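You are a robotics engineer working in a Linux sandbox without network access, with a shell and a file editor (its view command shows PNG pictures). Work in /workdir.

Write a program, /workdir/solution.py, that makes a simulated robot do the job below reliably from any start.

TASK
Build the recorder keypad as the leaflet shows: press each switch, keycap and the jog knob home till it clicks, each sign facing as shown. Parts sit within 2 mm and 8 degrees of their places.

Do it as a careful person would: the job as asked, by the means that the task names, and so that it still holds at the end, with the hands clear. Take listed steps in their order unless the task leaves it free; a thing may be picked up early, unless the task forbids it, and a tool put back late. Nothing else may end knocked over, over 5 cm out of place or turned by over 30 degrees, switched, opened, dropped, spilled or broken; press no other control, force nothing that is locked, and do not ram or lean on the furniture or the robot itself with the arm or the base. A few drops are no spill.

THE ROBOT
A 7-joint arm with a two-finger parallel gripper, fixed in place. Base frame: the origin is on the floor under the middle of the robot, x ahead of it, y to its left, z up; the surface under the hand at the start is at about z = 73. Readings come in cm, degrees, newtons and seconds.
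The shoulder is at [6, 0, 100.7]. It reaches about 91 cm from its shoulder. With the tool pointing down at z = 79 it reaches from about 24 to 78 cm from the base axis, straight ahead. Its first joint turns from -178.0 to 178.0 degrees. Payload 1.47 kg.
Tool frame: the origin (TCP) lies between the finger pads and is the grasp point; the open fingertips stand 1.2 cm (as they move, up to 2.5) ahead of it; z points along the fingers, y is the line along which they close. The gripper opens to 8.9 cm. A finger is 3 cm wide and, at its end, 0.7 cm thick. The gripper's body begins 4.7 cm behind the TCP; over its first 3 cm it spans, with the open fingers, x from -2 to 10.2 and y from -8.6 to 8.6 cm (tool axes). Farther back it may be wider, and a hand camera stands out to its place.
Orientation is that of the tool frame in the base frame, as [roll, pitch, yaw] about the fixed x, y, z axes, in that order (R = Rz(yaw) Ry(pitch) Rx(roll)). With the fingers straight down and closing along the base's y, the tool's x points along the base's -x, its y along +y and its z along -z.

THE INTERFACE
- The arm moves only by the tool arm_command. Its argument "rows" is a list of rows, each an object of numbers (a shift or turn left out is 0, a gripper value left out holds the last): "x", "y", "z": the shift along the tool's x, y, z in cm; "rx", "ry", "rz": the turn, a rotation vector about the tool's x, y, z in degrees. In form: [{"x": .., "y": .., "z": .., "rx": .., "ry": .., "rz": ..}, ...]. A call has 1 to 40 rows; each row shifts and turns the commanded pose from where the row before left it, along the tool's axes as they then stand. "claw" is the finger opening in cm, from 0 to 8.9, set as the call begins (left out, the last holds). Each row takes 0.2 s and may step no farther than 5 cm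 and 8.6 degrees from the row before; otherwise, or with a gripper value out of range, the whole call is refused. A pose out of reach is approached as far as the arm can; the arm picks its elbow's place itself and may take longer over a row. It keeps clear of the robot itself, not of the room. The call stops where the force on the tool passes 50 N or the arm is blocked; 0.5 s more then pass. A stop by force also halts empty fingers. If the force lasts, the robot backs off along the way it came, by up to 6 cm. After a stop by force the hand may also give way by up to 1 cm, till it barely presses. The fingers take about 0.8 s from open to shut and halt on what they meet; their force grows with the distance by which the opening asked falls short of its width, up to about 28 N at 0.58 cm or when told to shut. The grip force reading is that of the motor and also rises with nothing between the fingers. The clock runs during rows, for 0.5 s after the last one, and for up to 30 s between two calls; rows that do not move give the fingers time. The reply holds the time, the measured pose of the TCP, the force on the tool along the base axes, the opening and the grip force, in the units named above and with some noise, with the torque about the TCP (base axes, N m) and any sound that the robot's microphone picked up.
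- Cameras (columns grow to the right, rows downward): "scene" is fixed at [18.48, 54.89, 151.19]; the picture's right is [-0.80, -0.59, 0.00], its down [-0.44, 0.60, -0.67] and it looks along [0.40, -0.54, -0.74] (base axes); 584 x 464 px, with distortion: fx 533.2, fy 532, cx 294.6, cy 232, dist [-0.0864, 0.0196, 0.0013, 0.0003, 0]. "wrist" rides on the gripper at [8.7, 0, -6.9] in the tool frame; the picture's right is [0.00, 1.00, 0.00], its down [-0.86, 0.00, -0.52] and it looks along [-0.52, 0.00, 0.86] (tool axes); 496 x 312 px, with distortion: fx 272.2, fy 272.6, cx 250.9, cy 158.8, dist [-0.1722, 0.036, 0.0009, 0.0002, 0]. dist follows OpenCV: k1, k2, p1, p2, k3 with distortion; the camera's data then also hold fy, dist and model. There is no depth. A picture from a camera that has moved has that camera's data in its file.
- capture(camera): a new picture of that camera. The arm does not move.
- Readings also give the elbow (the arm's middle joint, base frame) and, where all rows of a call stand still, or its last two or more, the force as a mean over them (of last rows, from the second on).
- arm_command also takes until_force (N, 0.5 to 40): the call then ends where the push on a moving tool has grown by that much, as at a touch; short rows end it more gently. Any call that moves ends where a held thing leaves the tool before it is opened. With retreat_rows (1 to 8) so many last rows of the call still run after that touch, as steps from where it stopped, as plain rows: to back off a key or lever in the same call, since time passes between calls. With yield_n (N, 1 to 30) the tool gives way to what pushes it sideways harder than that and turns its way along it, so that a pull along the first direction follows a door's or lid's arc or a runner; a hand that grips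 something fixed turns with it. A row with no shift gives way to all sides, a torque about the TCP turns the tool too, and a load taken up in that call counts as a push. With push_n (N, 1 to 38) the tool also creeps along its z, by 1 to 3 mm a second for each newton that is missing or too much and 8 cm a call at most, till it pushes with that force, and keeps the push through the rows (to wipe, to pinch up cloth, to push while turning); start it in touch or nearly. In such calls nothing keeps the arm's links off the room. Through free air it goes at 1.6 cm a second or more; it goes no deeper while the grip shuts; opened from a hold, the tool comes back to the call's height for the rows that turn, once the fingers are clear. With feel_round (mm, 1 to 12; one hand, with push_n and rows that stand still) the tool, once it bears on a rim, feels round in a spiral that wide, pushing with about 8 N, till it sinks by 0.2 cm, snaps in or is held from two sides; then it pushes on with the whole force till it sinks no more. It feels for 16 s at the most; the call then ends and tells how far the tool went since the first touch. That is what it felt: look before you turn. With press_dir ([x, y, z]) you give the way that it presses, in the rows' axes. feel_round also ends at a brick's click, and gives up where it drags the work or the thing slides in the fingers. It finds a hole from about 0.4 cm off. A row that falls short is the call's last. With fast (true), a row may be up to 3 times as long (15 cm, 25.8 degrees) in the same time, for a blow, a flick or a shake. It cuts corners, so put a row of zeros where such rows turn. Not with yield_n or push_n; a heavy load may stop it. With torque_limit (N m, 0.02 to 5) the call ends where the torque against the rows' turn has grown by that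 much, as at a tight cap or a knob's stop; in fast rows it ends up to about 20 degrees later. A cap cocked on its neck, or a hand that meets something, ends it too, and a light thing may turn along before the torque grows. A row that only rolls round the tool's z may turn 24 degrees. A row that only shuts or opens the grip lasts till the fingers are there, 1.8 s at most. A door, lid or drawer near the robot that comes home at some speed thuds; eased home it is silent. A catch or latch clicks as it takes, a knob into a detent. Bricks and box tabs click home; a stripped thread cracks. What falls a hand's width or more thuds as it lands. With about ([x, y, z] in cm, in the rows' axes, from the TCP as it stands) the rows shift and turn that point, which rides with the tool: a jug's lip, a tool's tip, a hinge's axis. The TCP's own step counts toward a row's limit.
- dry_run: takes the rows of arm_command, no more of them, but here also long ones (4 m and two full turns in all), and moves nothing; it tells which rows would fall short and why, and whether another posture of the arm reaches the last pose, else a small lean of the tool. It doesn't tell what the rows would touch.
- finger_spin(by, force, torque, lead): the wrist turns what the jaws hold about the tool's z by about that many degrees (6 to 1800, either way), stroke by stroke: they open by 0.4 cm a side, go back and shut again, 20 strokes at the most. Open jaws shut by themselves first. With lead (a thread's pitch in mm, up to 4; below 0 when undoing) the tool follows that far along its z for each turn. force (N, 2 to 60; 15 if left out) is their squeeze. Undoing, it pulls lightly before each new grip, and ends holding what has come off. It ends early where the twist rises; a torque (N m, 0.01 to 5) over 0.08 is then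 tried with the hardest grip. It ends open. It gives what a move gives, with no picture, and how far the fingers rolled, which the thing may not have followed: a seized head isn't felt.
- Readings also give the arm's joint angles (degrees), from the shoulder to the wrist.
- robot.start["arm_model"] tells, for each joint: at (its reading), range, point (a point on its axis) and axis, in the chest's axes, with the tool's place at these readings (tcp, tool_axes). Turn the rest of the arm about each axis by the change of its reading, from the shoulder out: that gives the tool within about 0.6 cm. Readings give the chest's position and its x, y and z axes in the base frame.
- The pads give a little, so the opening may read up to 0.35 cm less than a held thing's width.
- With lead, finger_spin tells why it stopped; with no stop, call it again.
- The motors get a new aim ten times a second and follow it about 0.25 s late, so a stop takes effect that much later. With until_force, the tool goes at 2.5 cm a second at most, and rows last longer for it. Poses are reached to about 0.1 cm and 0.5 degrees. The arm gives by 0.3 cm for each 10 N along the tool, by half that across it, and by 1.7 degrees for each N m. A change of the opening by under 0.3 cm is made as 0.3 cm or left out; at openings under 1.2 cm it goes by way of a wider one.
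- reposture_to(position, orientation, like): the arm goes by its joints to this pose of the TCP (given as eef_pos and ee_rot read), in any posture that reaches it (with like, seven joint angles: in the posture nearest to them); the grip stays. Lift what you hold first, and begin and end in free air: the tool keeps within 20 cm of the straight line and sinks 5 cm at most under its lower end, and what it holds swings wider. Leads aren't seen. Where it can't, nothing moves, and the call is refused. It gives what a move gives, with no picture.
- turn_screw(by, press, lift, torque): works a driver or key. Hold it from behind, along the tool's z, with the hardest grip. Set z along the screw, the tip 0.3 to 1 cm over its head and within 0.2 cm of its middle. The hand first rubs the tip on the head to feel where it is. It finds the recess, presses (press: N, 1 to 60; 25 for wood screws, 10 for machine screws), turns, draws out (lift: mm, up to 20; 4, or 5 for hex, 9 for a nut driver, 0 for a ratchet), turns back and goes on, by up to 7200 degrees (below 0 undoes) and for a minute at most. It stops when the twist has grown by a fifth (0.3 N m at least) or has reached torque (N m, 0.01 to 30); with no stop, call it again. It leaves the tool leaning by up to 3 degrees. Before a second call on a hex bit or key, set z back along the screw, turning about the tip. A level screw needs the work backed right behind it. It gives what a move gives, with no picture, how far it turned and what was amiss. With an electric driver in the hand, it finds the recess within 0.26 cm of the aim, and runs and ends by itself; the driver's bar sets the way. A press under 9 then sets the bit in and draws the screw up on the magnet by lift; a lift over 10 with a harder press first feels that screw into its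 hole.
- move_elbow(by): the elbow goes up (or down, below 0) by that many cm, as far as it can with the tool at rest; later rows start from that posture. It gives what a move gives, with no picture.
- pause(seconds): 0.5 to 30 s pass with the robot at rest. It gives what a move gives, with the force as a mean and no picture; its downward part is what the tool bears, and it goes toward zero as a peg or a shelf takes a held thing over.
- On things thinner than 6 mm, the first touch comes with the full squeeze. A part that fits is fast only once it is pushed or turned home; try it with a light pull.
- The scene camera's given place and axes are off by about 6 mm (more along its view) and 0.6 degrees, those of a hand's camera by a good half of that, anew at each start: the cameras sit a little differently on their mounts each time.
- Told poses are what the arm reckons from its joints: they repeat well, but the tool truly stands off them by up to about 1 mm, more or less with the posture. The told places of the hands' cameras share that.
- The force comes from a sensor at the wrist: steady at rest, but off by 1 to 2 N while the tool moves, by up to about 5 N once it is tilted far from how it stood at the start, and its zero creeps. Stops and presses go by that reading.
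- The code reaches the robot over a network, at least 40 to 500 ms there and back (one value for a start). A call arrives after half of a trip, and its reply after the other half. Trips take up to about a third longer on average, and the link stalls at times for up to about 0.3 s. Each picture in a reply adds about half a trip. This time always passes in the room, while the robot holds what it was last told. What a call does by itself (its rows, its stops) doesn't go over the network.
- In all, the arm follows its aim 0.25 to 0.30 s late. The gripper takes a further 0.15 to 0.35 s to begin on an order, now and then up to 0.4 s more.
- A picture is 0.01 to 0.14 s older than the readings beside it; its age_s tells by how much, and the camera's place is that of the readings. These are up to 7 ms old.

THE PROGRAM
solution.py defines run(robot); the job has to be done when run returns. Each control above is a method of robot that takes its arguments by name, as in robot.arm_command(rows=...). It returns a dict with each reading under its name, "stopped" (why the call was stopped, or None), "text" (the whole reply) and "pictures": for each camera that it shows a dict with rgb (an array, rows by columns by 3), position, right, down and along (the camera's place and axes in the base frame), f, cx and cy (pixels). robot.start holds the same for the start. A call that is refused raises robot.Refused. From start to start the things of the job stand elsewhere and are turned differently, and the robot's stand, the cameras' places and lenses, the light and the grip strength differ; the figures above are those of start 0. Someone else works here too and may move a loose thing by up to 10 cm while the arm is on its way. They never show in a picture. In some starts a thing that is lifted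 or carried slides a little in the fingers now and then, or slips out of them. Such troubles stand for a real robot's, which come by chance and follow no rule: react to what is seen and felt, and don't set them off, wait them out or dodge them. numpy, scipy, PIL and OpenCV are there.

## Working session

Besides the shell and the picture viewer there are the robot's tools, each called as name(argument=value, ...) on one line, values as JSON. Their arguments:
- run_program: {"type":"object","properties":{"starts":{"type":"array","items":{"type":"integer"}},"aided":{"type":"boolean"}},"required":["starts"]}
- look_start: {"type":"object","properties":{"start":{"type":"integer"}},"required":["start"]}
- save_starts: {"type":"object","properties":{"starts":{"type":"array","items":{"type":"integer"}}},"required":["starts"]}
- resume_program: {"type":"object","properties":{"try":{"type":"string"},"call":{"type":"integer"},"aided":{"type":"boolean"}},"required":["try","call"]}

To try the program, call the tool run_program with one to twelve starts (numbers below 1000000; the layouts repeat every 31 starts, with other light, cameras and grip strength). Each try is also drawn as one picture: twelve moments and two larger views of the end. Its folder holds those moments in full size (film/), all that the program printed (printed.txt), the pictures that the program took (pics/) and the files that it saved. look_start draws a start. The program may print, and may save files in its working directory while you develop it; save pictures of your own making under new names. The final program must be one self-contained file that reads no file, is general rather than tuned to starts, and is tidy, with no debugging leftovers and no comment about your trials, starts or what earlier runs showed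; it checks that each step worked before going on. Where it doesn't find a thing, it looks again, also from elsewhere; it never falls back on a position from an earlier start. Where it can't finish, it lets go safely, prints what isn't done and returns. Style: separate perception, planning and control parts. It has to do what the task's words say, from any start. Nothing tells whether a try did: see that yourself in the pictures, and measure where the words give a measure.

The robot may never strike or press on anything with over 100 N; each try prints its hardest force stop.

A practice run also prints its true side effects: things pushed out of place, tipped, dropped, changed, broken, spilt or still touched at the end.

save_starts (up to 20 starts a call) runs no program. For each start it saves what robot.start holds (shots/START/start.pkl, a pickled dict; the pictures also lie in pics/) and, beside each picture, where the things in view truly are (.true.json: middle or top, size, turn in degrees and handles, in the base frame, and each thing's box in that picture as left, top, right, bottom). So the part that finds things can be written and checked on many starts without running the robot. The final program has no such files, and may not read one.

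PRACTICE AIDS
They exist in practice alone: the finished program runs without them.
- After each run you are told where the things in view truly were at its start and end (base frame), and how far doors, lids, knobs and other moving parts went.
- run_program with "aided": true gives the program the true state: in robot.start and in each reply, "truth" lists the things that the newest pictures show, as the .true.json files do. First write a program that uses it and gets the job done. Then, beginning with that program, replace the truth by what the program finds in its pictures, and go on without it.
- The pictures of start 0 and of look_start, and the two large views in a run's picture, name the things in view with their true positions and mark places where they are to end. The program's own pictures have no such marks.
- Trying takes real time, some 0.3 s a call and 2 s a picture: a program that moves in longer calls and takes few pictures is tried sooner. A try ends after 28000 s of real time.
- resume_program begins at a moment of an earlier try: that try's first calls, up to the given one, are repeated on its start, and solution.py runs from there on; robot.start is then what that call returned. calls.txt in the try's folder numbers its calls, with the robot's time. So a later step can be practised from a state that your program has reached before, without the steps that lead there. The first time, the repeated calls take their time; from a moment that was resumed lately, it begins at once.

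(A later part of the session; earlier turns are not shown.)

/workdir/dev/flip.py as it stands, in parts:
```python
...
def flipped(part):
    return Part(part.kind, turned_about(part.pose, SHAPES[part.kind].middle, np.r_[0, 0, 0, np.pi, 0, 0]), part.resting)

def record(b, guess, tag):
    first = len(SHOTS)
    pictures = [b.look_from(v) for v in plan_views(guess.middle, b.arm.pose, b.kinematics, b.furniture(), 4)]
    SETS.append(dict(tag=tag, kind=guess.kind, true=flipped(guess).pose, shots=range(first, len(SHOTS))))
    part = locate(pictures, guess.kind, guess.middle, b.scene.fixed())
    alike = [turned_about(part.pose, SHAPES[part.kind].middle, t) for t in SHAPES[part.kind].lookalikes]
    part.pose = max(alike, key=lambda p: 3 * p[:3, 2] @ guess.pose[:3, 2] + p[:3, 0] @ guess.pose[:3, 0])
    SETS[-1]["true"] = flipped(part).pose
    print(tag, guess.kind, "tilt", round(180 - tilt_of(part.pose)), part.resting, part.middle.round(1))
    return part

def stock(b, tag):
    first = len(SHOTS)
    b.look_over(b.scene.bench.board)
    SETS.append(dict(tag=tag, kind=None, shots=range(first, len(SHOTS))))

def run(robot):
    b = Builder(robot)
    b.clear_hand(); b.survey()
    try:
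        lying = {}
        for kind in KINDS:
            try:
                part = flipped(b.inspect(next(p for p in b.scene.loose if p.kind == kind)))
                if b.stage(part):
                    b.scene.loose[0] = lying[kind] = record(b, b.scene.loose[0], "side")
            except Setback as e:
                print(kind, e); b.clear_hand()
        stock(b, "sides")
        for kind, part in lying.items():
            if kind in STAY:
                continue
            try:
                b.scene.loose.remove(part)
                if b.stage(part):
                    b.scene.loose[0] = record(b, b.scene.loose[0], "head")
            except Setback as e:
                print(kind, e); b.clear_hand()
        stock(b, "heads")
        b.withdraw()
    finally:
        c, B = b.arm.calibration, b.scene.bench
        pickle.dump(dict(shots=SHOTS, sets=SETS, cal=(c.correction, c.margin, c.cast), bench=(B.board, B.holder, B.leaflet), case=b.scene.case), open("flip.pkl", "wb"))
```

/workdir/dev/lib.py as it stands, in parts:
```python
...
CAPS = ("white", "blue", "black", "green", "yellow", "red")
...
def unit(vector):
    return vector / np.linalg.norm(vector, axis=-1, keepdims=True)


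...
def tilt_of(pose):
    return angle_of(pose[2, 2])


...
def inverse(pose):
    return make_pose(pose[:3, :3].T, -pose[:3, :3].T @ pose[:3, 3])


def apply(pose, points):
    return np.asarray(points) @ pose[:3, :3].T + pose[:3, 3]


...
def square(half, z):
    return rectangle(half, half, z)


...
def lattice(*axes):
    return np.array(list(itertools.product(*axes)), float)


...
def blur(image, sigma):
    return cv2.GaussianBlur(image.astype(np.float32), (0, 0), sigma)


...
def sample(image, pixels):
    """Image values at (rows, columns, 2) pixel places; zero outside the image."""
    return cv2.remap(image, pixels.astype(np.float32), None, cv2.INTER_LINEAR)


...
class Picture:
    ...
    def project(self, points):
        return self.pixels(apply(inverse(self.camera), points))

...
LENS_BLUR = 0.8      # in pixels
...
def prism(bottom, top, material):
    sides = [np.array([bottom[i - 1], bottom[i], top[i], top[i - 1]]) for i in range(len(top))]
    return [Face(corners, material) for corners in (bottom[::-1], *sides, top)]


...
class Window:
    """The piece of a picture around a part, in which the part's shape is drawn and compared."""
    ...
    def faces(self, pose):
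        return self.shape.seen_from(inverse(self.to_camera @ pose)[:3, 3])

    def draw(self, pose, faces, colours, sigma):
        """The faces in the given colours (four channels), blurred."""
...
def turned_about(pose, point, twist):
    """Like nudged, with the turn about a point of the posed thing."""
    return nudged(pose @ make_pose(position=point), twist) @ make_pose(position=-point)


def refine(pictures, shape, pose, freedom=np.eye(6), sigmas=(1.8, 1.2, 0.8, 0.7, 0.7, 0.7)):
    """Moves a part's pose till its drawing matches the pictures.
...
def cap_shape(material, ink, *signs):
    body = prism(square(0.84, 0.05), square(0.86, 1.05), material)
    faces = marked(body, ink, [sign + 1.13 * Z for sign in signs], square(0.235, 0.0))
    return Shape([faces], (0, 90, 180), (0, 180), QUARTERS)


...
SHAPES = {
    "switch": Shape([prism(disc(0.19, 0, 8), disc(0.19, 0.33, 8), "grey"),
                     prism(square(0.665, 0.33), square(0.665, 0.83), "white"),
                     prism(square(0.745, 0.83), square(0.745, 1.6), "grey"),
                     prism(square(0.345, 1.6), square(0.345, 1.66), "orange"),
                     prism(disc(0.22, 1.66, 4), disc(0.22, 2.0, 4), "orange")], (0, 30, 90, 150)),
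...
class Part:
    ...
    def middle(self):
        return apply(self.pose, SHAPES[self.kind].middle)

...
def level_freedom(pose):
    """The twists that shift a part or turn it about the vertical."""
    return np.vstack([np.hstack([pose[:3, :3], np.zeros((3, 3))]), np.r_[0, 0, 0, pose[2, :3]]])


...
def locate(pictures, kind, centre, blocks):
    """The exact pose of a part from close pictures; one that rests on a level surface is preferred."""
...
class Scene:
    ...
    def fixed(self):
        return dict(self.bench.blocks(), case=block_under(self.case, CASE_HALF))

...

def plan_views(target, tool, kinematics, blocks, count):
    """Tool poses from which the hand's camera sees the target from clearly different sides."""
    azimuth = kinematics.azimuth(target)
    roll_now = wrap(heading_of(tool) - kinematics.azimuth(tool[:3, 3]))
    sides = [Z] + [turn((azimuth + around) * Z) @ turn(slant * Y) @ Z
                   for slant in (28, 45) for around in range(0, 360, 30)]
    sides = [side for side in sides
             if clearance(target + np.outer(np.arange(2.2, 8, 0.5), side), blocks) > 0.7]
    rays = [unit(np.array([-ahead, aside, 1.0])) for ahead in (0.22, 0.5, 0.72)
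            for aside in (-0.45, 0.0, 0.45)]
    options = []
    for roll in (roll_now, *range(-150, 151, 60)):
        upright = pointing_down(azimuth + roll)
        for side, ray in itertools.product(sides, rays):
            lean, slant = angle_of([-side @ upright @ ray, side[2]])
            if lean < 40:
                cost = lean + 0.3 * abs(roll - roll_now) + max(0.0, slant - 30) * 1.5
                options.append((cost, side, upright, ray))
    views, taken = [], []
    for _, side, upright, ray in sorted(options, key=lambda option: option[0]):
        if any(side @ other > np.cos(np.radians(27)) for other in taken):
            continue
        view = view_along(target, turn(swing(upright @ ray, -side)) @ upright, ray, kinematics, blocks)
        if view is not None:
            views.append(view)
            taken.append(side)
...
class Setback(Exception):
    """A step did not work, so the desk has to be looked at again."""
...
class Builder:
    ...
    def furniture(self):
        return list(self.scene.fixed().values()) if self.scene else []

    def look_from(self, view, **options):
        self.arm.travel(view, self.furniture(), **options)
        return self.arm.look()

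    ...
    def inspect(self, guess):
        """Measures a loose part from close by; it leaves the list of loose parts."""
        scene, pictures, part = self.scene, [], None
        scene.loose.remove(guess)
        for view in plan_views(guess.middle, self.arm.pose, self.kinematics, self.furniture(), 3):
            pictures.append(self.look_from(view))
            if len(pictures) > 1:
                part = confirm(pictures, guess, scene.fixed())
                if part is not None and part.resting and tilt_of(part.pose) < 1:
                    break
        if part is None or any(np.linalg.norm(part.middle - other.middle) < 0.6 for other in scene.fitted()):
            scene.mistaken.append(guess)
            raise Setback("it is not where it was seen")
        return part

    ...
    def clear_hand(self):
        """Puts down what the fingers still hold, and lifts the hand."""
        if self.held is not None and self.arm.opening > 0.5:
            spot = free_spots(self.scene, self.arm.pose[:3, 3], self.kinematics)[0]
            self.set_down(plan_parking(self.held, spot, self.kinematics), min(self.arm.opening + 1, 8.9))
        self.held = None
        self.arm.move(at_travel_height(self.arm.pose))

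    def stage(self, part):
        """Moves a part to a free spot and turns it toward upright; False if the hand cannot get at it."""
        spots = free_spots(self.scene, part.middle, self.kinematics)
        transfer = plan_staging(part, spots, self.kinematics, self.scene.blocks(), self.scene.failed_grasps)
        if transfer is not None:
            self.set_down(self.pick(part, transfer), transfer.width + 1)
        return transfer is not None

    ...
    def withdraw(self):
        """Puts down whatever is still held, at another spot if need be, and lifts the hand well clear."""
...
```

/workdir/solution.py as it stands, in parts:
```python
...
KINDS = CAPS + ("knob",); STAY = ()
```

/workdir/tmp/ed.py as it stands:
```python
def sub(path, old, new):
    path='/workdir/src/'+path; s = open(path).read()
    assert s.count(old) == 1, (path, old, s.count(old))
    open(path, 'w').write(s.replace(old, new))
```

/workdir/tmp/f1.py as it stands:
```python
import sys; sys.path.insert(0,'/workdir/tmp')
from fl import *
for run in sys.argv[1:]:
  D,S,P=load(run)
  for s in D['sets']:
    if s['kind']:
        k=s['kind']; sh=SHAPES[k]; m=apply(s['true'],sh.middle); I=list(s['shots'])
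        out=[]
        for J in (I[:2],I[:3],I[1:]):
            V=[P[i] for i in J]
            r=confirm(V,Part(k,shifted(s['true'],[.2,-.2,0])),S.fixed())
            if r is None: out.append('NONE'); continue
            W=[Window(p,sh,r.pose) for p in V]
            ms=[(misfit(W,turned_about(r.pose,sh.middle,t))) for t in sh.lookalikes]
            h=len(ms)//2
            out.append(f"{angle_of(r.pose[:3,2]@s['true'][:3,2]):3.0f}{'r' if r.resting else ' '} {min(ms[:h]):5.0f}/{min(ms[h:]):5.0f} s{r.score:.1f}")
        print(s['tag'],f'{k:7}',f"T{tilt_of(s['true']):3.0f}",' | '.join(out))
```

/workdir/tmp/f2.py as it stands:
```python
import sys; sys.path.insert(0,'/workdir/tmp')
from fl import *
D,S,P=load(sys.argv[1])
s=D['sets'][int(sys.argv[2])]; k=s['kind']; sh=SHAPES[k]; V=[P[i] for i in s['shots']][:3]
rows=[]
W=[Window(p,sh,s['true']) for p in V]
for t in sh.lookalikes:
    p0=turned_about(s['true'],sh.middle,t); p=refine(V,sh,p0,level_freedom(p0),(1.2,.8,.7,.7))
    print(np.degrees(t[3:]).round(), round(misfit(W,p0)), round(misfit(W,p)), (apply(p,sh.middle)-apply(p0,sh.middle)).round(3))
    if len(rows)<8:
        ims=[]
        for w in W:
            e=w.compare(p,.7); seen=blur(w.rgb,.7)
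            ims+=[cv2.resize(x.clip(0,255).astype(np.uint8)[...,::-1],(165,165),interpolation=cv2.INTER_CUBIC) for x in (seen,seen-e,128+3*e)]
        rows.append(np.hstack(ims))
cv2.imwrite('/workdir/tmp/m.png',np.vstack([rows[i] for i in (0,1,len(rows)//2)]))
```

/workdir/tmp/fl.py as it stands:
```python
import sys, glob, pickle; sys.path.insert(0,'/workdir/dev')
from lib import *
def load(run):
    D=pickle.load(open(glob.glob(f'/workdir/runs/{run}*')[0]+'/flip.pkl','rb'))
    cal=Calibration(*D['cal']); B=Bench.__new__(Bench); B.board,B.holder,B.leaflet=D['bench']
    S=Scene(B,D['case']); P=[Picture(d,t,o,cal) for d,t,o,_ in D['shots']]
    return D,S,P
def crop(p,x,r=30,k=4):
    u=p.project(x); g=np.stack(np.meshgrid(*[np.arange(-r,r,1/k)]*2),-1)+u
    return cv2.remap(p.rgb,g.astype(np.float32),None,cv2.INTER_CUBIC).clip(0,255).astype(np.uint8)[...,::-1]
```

View /workdir/tmp/m.png

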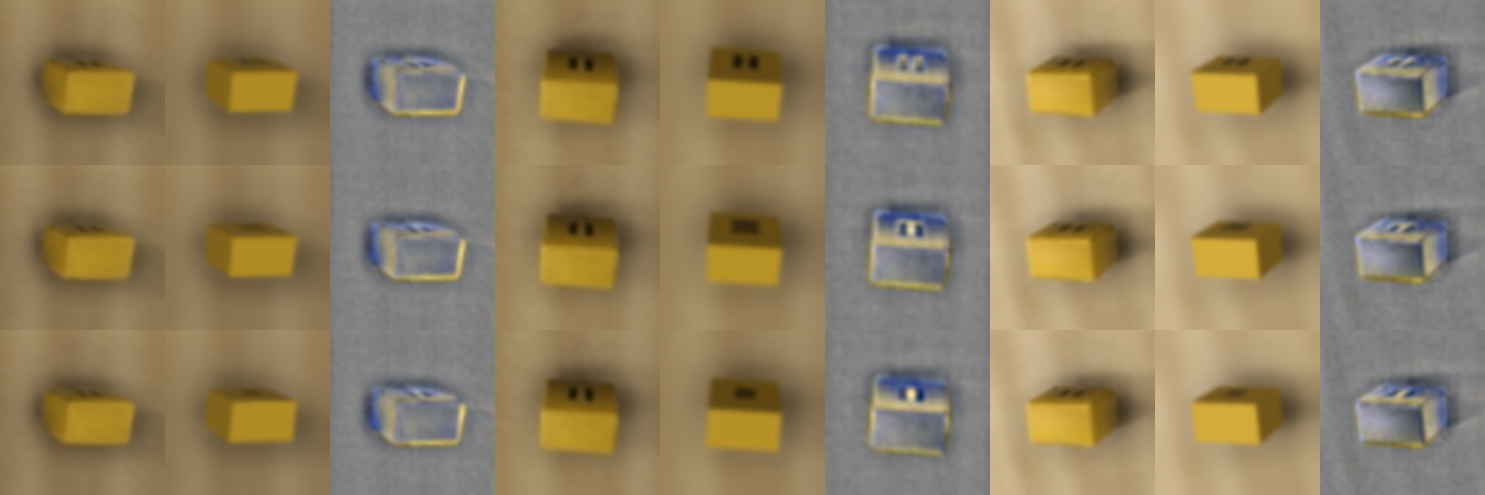

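```bash
cd /workdir && python - <<'E'
import sys; sys.path.insert(0,'tmp')
from ed import sub
sub('c_parts.py','prism(square(0.84, 0.05), square(0.86, 1.05), material)','prism(square(0.855, 0.065), square(0.855, 1.065), material)')
sub('e_room.py','''def plan_views(target, tool, kinematics, blocks, count):
    """Tool poses from which the hand's camera sees the target from clearly different sides."""''','''def plan_views(target, tool, kinematics, blocks, count, axis=np.zeros(3)):
    """Tool poses from which the hand's camera sees the target from clearly different sides, at best along an axis."""''')
sub('e_room.py','''max(0.0, slant - 30) * 1.5
''','''max(0.0, slant - 30) * 1.5 - 300 * abs(side @ axis)
''')
sub('h_job.py','''                if part is not None and part.resting and tilt_of(part.pose) < 1:
                    break
''','''                if part is not None and part.resting and tilt_of(part.pose) < 1:
                    break
        if part is not None and part.kind in CAPS and abs(part.pose[2, 2]) < 0.6:    # on edge: tell sign from socket
            views = plan_views(part.middle, self.arm.pose, self.kinematics, self.furniture(), 2, part.pose[:3, 2])
            part = locate(pictures + [self.look_from(view) for view in views], part.kind, part.middle, scene.fixed())
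''')
E
sh dev/build.sh; python tmp/f1.py 035; python tmp/f2.py 035 8
python - <<'E'
s=open('/workdir/dev/flip.py').read()
s=s.replace('''    pictures = [b.look_from(v) for v in plan_views(guess.middle, b.arm.pose, b.kinematics, b.furniture(), 4)]
''','''    pictures = [b.look_from(v) for v in plan_views(guess.middle, b.arm.pose, b.kinematics, b.furniture(), 3)]
    part = locate(pictures, guess.kind, guess.middle, b.scene.fixed())
    if abs(part.pose[2, 2]) < 0.6:
        pictures += [b.look_from(v) for v in plan_views(part.middle, b.arm.pose, b.kinematics, b.furniture(), 2, part.pose[:3, 2])]
''')
s=s.replace('''def record(''','''_sight = sight
def sight(picture, part, *a):
    r = _sight(picture, flipped(part), *a); f = flipped(r); f.score = r.score
    return f
_staging = plan_staging
def plan_staging(p, *a):
    t = _staging(p, *a)
    if len(a) == 4 and t is not None:
        print("  ", p.kind, f"lean{180-tilt_of(t.grasp):.0f}>{180-tilt_of(t.release):.0f} w{t.width:.2f} in{(inverse(t.grasp)@p.pose)[:3,3].round(1)} T>{tilt_of(t.release@inverse(t.grasp)@p.pose):.0f}")
    return t

def record(''')
s=s[:s.index('        lying = {}')]+'''        parts = {}
        for turn_ in range(ROUNDS):
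            busy = False
            for kind in KINDS:
                try:
                    if kind not in parts:
                        parts[kind] = flipped(b.inspect(next(p for p in b.scene.loose if p.kind == kind)))
                        b.scene.loose.append(parts[kind])
                    part = parts[kind]
                    if tilt_of(part.pose) < (100 if kind in STAY else 10):
                        continue
                    busy = True
                    b.scene.loose.remove(part)
                    try:
                        if not b.stage(part):
                            raise Setback("no plan")
                    except Setback as e:
                        print(kind, e, b.arm.opening); b.clear_hand()
                        b.scene.loose.insert(0, part)
                    b.scene.loose[0] = parts[kind] = record(b, b.scene.loose[0], f"r{turn_}")
                except Setback as e:
                    print(kind, e); b.clear_hand()
            if busy:
                stock(b, "stock")
'''+s[s.index('        b.withdraw()'):]
open('/workdir/dev/flip.py','w').write(s)
E
(cat dev/lib.py dev/flip.py; echo 'KINDS = ("knob", "white", "yellow", "blue", "red", "black"); STAY = ("black",); ROUNDS = 4') > solution.py; python -m pyflakes solution.py
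```

```text
side blue    T  0   0r  1151/ 1933 s9.9 |   0r  2061/ 3190 s9.8 |   0r  2108/ 3328 s9.6
side black   T 90   0r   596/  921 s7.2 |   0r  1227/ 1701 s7.1 |   1r  1472/ 1851 s6.7
side green   T 90   0r   530/  683 s8.1 |   0r   870/ 1102 s8.0 |   0r   826/  996 s7.4
side yellow  T  0   0r   917/ 1287 s10.2 |   0r  1622/ 2157 s10.0 |   0r  1805/ 2302 s9.6
side red     T  0   0r   663/ 1635 s8.4 |   0r  1171/ 2687 s9.5 |   0r  1233/ 2799 s8.8
head blue    T 90   1r  1124/ 1332 s7.7 |   0r  1836/ 2114 s7.5 |   0r  1935/ 2149 s6.8
head black   T180   0r   901/ 1324 s9.7 |   0r  1663/ 2381 s9.6 |   0r  1738/ 2447 s9.5
head green   T180   0r   442/  930 s10.0 |   0r   752/ 1553 s10.0 |   0r   832/ 1693 s9.7
head yellow  T 90   1r   893/  933 s7.8 |   0r  1621/ 1669 s7.7 |   0r  1530/ 1570 s7.1
head red     T 90   0r   710/  939 s7.7 |   0r  1293/ 1591 s7.6 |   0r  1238/ 1517 s7.1
[0. 0. 0.] 768 754 [ 0.009  0.007 -0.012]
[ 0.  0. 90.] 767 753 [ 0.009  0.007 -0.012]
[  0.   0. 180.] 768 754 [ 0.009  0.007 -0.012]
[ -0.  -0. -90.] 768 754 [ 0.009  0.007 -0.012]
[180.   0.   0.] 1559 1553 [0.004 0.019 0.023]
[ 127. -127.    0.] 1552 1548 [0.003 0.019 0.023]
[   0. -180.    0.] 1552 1546 [0.003 0.019 0.022]
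[127. 127.  -0.] 1559 1549 [0.003 0.018 0.022]
python3.13: No module named pyflakes
```

run_program(starts=[142], aided=true)

```text
start 142: the program ran to its end; ended at 703 s after 366 calls; force stops 0; side effects: none; picture: runs/036_start142/film.png
truly, at the start (base frame, cm): keypad case middle [59.0, 2.3, 75.4], turned -90.0 degrees; key switch middle [62.9, 20.6, 74.8], turned -140.0 degrees; key switch middle [75.2, 15.6, 73.8], turned 4.0 degrees; key switch middle [71.2, -16.4, 74.8], turned -88.0 degrees; key switch middle [68.8, -11.7, 74.8], turned -73.0 degrees; key switch middle [64.2, -14.0, 74.8], turned 180.0 degrees; key switch middle [73.1, 10.0, 74.0], turned -95.0 degrees; white keycap middle [62.2, -18.8, 74.3], turned -87.0 degrees; blue keycap middle [54.4, 22.2, 74.3], turned -179.0 degrees; black keycap middle [47.6, 20.9, 74.2], turned -151.0 degrees; green keycap middle [49.4, -26.5, 74.3], turned 63.0 degrees; yellow keycap middle [74.4, -10.1, 73.5], turned -78.0 degrees; red keycap middle [45.0, -14.8, 73.5], turned -79.0 degrees; jog knob middle [49.8, 28.1, 74.5], turned 101.0 degrees
truly, at the end (base frame, cm): keypad case middle [59.0, 2.3, 75.4], turned -90.0 degrees; key switch middle [62.9, 20.6, 74.8], turned -140.0 degrees; key switch middle [75.2, 15.6, 73.8], turned 4.0 degrees; key switch middle [71.2, -16.4, 74.8], turned -88.0 degrees; key switch middle [68.8, -11.7, 74.8], turned -73.0 degrees; key switch middle [64.2, -14.0, 74.8], turned 180.0 degrees; key switch middle [73.1, 10.0, 74.0], turned -95.0 degrees; white keycap middle [55.2, -22.3, 74.3], turned 61.0 degrees; blue keycap middle [44.0, -2.2, 73.5], turned 172.0 degrees; black keycap middle [39.9, 24.8, 73.9], turned -60.0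 degrees; green keycap middle [49.4, -26.5, 74.3], turned 63.0 degrees; yellow keycap middle [56.1, -13.8, 74.3], turned 161.0 degrees; red keycap middle [40.7, 15.2, 73.5], turned 109.0 degrees; jog knob middle [41.2, 7.2, 73.7], turned -10.0 degrees; green patch plug middle [73.2, 28.3, 73.6], turned 180.0 degrees; green patch lead middle [75.3, 38.4, 73.3]
   knob lean60>30 w4.20 in[-0.6  0.   1.6] T>90
r0 knob tilt 81 False [43.6  6.1 75. ]
   white lean60>30 w1.80 in[-0.3 -0.   2.6] T>90
r0 white tilt 90 True [ 53.5 -15.6  74.7]
   yellow lean0>0 w1.80 in[0.  0.  1.8] T>180
r0 yellow tilt 0 True [43.9 -2.  73.5]
   blue lean60>30 w1.80 in[-0.3 -0.   2.6] T>90
r0 blue tilt 90 True [43.4 14.2 73.9]
   red lean60>30 w1.80 in[-0.3  0.   2.6] T>90
r0 red tilt 90 True [40.8 -9.4 73.9]
   black lean42>14 w1.80 in[-0.5 -0.   2.2] T>90
r0 black tilt 90 True [40.  24.7 73.9]
   knob lean30>34 w4.20 in[0.7 0.  2.4] T>35
r1 knob tilt 180 True [41.2  7.1 73.6]
   white lean10>50 w1.80 in[-1.1  0.   2.3] T>30
r1 white tilt 180 True [ 55.2 -22.3  74.4]
   yellow lean60>30 w1.80 in[-0.3  0.   2.6] T>90
r1 yellow tilt 90 True [ 53.7 -15.5  74.7]
   blue lean10>50 w1.80 in[-1.1 -0.   2.3] T>30
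r1 blue tilt 180 True [44.  -2.2 73.5]
   red lean10>50 w1.80 in[-1.1  0.   2.3] T>30
r1 red tilt 180 True [40.7 15.1 73.5]
   yellow lean10>50 w1.80 in[-1.1  0.   2.3] T>30
r2 yellow tilt 180 True [ 56.1 -13.9  74.4]
```

```bash
cd /workdir && python - <<'E'
import sys; sys.path.insert(0,'/workdir/tmp')
from fl import *
D,S,P=load('036')
rows=[]
for s in D['sets']:
    if s['kind']:
        m=apply(s['true'],SHAPES[s['kind']].middle)
        ims=[crop(P[i],m,*((75,1) if s['kind']=='knob' else (30,2.5))) for i in s['shots']]
        while len(ims)<5: ims.append(ims[0]*0)
        rows.append(np.hstack(ims))
cv2.imwrite('tmp/m.png',np.hstack([np.vstack(rows[:6]),np.vstack(rows[6:])]))
E
sed -i 's/for J in (I\[:2\],I\[:3\],I\[1:\]):/for J in (I[:2],I[:3],I):/' tmp/f1.py; python tmp/f1.py 036
```

```text
r0 knob    T 81   0   1740/ 3984 s17.5 |   0   3310/ 6485 s18.3 |   0   5409/11656 s17.5
r0 white   T 90   2r  1263/ 1255 s7.8 | 180r  2066/ 2109 s8.9 |   0r  3373/ 3411 s9.1
r0 yellow  T  0   0r   900/ 1229 s10.2 |   0r  1588/ 2118 s10.0 |   0r  1588/ 2118 s10.0
r0 blue    T 90   0r   921/ 1113 s7.5 |   0r  1569/ 1850 s7.3 |   0r  2246/ 2794 s7.7
r0 red     T 90   0r   833/ 1095 s7.2 |   0r  1337/ 1700 s7.1 |   0r  1987/ 2647 s7.3
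r0 black   T 90   1r   576/  976 s7.5 |   0r  1082/ 1638 s7.1 |   0r  1649/ 2485 s7.3
r1 knob    T180 NONE | NONE | NONE
r1 white   T180   0r  1384/ 1632 s10.8 |   0r  2311/ 2632 s10.9 |   0r  2311/ 2632 s10.9
r1 yellow  T 90   1r   989/ 1009 s7.3 |   1r  1645/ 1672 s7.3 |   0r  2698/ 2789 s7.2
r1 blue    T180   0r   743/ 1262 s9.6 |   0r  1402/ 2189 s9.5 |   0r  1402/ 2189 s9.5
r1 red     T180   0r   792/ 1543 s8.5 |   0r  1333/ 2458 s8.6 |   0r  1333/ 2458 s8.6
r2 yellow  T180   0r  1103/ 1277 s9.3 |   0r  1662/ 1993 s9.3 |   0r  1662/ 1993 s9.3
```

View /workdir/tmp/m.png

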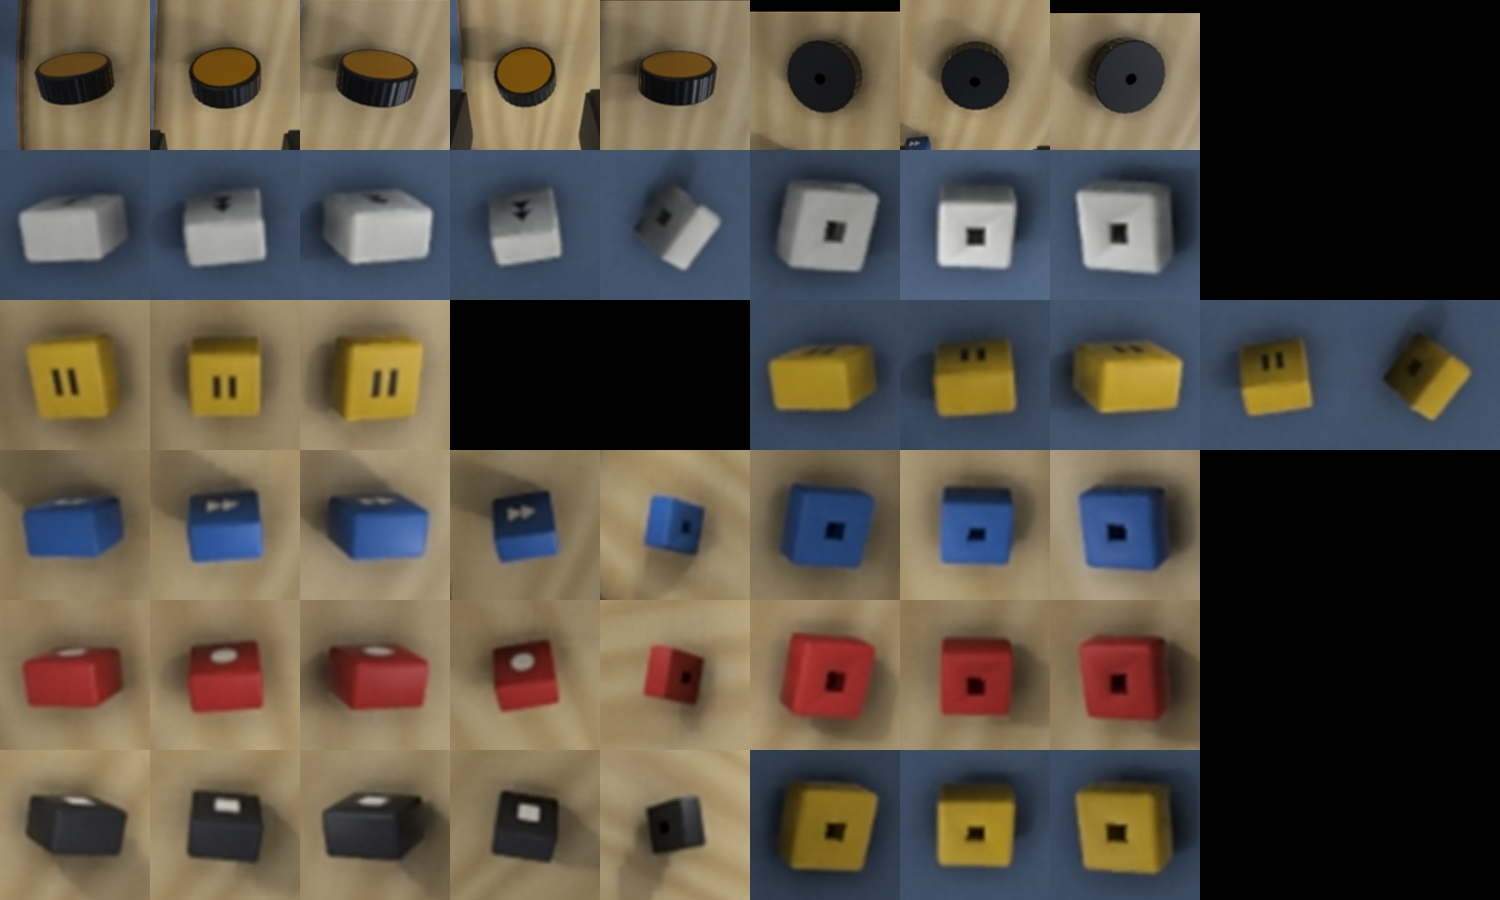

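```bash
cd /workdir && cat > tmp/f3.py <<'E'
import sys; sys.path.insert(0,'/workdir/tmp')
from fl import *
def mark_match(self, pose):
    marks = [face for face in self.faces(pose) if face.bearer is not None]
    if not marks: return 0.0, 0.0
    steps = np.linspace(-0.68, 0.68, 35)
    places = self.picture.project(apply(pose, lattice(steps, steps, [marks[0].middle[2]]))).reshape(35, 35, 2) - self.corner
    drawn = sample(self.draw(pose, marks, np.full((len(marks), 4), 255), LENS_BLUR)[..., 0], places)[3:-3, 3:-3]
    seen = sample(self.rgb.sum(axis=-1), places)
    way = 1 if marks[0].material == 'white' else -1
    likeness = np.max(way * cv2.matchTemplate(seen, drawn, cv2.TM_CCOEFF_NORMED))
    facing = abs(unit(inverse(self.to_camera @ pose)[:3, 3])[2])
    return likeness, facing
if __name__=='__main__':
 for run in sys.argv[1:]:
  D,S,P=load(run)
  for s in D['sets']:
    if s['kind'] in CAPS:
        k=s['kind']; sh=SHAPES[k]; V=[P[i] for i in s['shots']]
        pose=refine(V,sh,s['true'],level_freedom(s['true']),(1,.7,.7))
        W=[Window(p,sh,pose) for p in V]
        M=np.array([[mark_match(w,turned_about(pose,sh.middle,t)) for w in W] for t in sh.lookalikes])
        tot=(M[...,1]**2*-np.log(1.01-M[...,0])).sum(1)
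        print(f'{k:7}',f"T{tilt_of(pose):3.0f}",'cos',M[0,:,1].round(2),'own',M[:4,:,0].max(0).round(2),'flip',M[4:,:,0].max(0).round(2),tot.round(1))
E
python tmp/f3.py 035 036
```

```text
blue    T  0 cos [0.89 0.89 0.88 1.  ] own [0.98 0.97 0.96 0.97] flip [-0.42 -0.45 -0.43 -0.46] [10.8  1.8  5.8  2.1 -1.2 -1.2 -1.2 -1.2]
black   T 90 cos [0.22 0.49 0.3  0.  ] own [0.96 0.99 0.97 0.  ] flip [-0.56 -0.67 -0.63  0.  ] [ 1.4  1.4  1.4  1.4 -0.1 -0.1 -0.1 -0.1]
green   T 90 cos [0.25 0.48 0.29 0.  ] own [0.94 0.96 0.95 0.  ] flip [-0.55 -0.58 -0.5   0.  ] [ 1.1  0.8  0.7  0.8 -0.1 -0.1 -0.1 -0.1]
yellow  T  0 cos [0.89 0.89 0.89 1.  ] own [0.93 0.92 0.92 0.92] flip [0.57 0.57 0.53 0.56] [8.2 3.3 8.2 3.3 2.6 2.6 2.6 2.6]
red     T  0 cos [0.89 0.89 0.89 1.  ] own [0.99 0.99 0.99 0.99] flip [-0.63 -0.61 -0.63 -0.65] [13.2 13.2 13.2 13.2 -1.6 -1.6 -1.6 -1.6]
blue    T 90 cos [0.23 0.49 0.3  0.  ] own [0.88 0.95 0.93 0.  ] flip [-0.44 -0.54 -0.45  0.  ] [ 1.   0.3  0.9  0.3 -0.1 -0.1 -0.1 -0.1]
black   T180 cos [0.87 0.88 0.88 1.  ] own [0.93 0.87 0.88 0.95] flip [-0.58 -0.57 -0.5  -0.59] [ 7.8  7.8  7.8  7.8 -1.5 -1.5 -1.5 -1.5]
green   T180 cos [0.88 0.86 0.87 1.  ] own [0.97 0.96 0.96 0.97] flip [-0.52 -0.53 -0.52 -0.53] [10.2 10.2 10.2 10.2 -1.5 -1.5 -1.5 -1.5]
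yellow  T 90 cos [0.23 0.49 0.29 0.  ] own [0.83 0.83 0.81 0.  ] flip [0.63 0.54 0.61 0.  ] [0.6 0.4 0.6 0.4 0.2 0.2 0.2 0.2]
red     T 90 cos [0.22 0.5  0.3  0.  ] own [0.93 0.98 0.96 0.  ] flip [-0.47 -0.55 -0.6   0.  ] [ 1.3  1.3  1.3  1.3 -0.1 -0.1 -0.1 -0.1]
white   T 90 cos [0.22 0.49 0.32 0.72 0.69] own [0.79 0.76 0.8  0.75 0.73] flip [0.66 0.63 0.68 0.57 0.72] [1.9 1.1 1.5 1.  1.3 1.1 1.1 1.1]
yellow  T  0 cos [0.89 0.89 0.89] own [0.94 0.95 0.94] flip [0.61 0.61 0.58] [6.4 2.6 6.4 2.6 2.1 2.1 2.1 2.1]
blue    T 90 cos [0.22 0.5  0.31 0.72 0.69] own [0.88 0.96 0.91 0.96 0.84] flip [-0.3  -0.46 -0.45 -0.42 -0.4 ] [ 3.4  1.5  2.8  1.5 -0.5 -0.5 -0.5 -0.5]
red     T 90 cos [0.23 0.5  0.3  0.72 0.69] own [0.97 0.98 0.98 0.98 0.84] flip [-0.56 -0.59 -0.63 -0.67 -0.58] [ 4.1  4.1  4.1  4.1 -0.6 -0.6 -0.6 -0.6]
black   T 90 cos [0.24 0.49 0.3  0.72 0.7 ] own [0.96 1.   0.98 0.99 0.89] flip [-0.52 -0.67 -0.62 -0.6  -0.54] [ 4.7  4.7  4.7  4.7 -0.6 -0.6 -0.6 -0.6]
white   T180 cos [0.87 0.86 0.87] own [0.97 0.97 0.95] flip [0.74 0.79 0.74] [7.  7.  7.  7.  3.1 2.9 3.2 2.9]
yellow  T 90 cos [0.22 0.5  0.31 0.72 0.69] own [0.89 0.76 0.83 0.68 0.75] flip [0.76 0.52 0.62 0.42 0.58] [1.9 1.4 1.9 1.4 0.9 0.9 0.9 0.9]
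blue    T180 cos [0.88 0.87 0.88] own [0.96 0.93 0.93] flip [-0.46 -0.39 -0.44] [ 6.2  6.2  6.2  6.2 -0.9 -1.  -0.9 -0.9]
red     T180 cos [0.88 0.87 0.88] own [0.98 0.98 0.95] flip [-0.61 -0.63 -0.61] [ 7.5  7.5  7.5  7.5 -1.2 -1.2 -1.2 -1.2]
yellow  T180 cos [0.87 0.86 0.87] own [0.94 0.94 0.96] flip [0.59 0.58 0.61] [6.2 6.2 6.2 6.2 2.  1.9 2.  1.9]
```

```bash
cd /workdir && python - <<'E'
s=open('tmp/f3.py').read()
s=s.replace("[..., 0], places)[3:-3, 3:-3]","[..., 0], places)")
s=s.replace("    way = 1","    seen, drawn = (x - blur(x, SG) for x in (seen, drawn)); drawn = drawn[3:-3, 3:-3]\n    way = 1")
s=s.replace("def mark_match","import os; SG=float(os.environ.get('SG',5))\ndef mark_match")
open('tmp/f3.py','w').write(s)
E
for g in 3 6; do echo SG $g; SG=$g python tmp/f3.py 035 036 | grep -E "white|yellow|blue    T  0|black   T180"; done
```

```text
SG 3
blue    T  0 cos [0.89 0.89 0.88 1.  ] own [0.96 0.95 0.95 0.95] flip [-0.04 -0.11 -0.05 -0.07] [ 9.6  1.3  1.5  1.3 -0.2 -0.2 -0.2 -0.2]
yellow  T  0 cos [0.89 0.89 0.89 1.  ] own [0.93 0.94 0.97 0.93] flip [0.34 0.36 0.35 0.38] [9.2 1.7 9.2 1.7 1.4 1.4 1.4 1.4]
black   T180 cos [0.87 0.88 0.88 1.  ] own [0.79 0.79 0.8  0.88] flip [-0.17 -0.2  -0.21 -0.22] [ 5.6  5.6  5.6  5.6 -0.7 -0.7 -0.7 -0.7]
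yellow  T 90 cos [0.23 0.49 0.29 0.  ] own [0.77 0.91 0.82 0.  ] flip [0.27 0.39 0.31 0.  ] [0.8 0.3 0.8 0.3 0.1 0.1 0.1 0.1]
white   T 90 cos [0.22 0.49 0.32 0.72 0.69] own [0.67 0.88 0.86 0.87 0.88] flip [0.49 0.45 0.57 0.34 0.58] [2.7 1.4 1.8 1.4 0.8 0.7 0.8 0.6]
yellow  T  0 cos [0.89 0.89 0.89] own [0.93 0.97 0.97] flip [0.39 0.39 0.37] [6.9 1.3 6.9 1.3 1.1 1.1 1.1 1.1]
white   T180 cos [0.87 0.86 0.87] own [0.93 0.93 0.84] flip [0.41 0.47 0.42] [5.1 5.1 5.1 5.1 1.2 1.1 1.2 1. ]
yellow  T 90 cos [0.22 0.5  0.31 0.72 0.69] own [0.91 0.95 0.9  0.95 0.89] flip [0.47 0.46 0.36 0.37 0.24] [3.5 1.7 3.5 1.7 0.5 0.5 0.5 0.5]
yellow  T180 cos [0.87 0.86 0.87] own [0.81 0.79 0.84] flip [0.25 0.25 0.27] [3.7 3.7 3.7 3.7 0.6 0.4 0.6 0.4]
SG 6
blue    T  0 cos [0.89 0.89 0.88 1.  ] own [0.97 0.97 0.97 0.97] flip [-0.25 -0.34 -0.27 -0.3 ] [10.9  1.4  4.   1.4 -0.9 -0.9 -0.9 -0.9]
yellow  T  0 cos [0.89 0.89 0.89 1.  ] own [0.93 0.93 0.95 0.93] flip [0.38 0.39 0.37 0.39] [8.9 2.4 8.9 2.4 1.6 1.6 1.6 1.6]
black   T180 cos [0.87 0.88 0.88 1.  ] own [0.9  0.89 0.9  0.95] flip [-0.41 -0.43 -0.43 -0.48] [ 7.8  7.8  7.8  7.8 -1.3 -1.3 -1.3 -1.3]
yellow  T 90 cos [0.23 0.49 0.29 0.  ] own [0.81 0.9  0.83 0.  ] flip [0.39 0.4  0.4  0.  ] [0.8 0.3 0.8 0.3 0.1 0.1 0.1 0.1]
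white   T 90 cos [0.22 0.49 0.32 0.72 0.69] own [0.86 0.93 0.92 0.91 0.93] flip [0.73 0.72 0.81 0.6  0.74] [3.4 1.7 2.7 1.7 1.5 1.2 1.4 1.2]
yellow  T  0 cos [0.89 0.89 0.89] own [0.94 0.96 0.96] flip [0.44 0.43 0.41] [6.9 1.8 6.9 1.8 1.2 1.2 1.2 1.2]
white   T180 cos [0.87 0.86 0.87] own [0.96 0.96 0.93] flip [0.58 0.65 0.59] [6.5 6.5 6.5 6.5 2.  2.  2.1 1.8]
yellow  T 90 cos [0.22 0.5  0.31 0.72 0.69] own [0.95 0.94 0.92 0.93 0.93] flip [0.63 0.47 0.47 0.39 0.45] [3.6 2.1 3.6 2.1 0.7 0.7 0.7 0.7]
yellow  T180 cos [0.87 0.86 0.87] own [0.91 0.9  0.93] flip [0.35 0.38 0.38] [5.3 5.3 5.3 5.3 1.  1.  1.  1. ]
```

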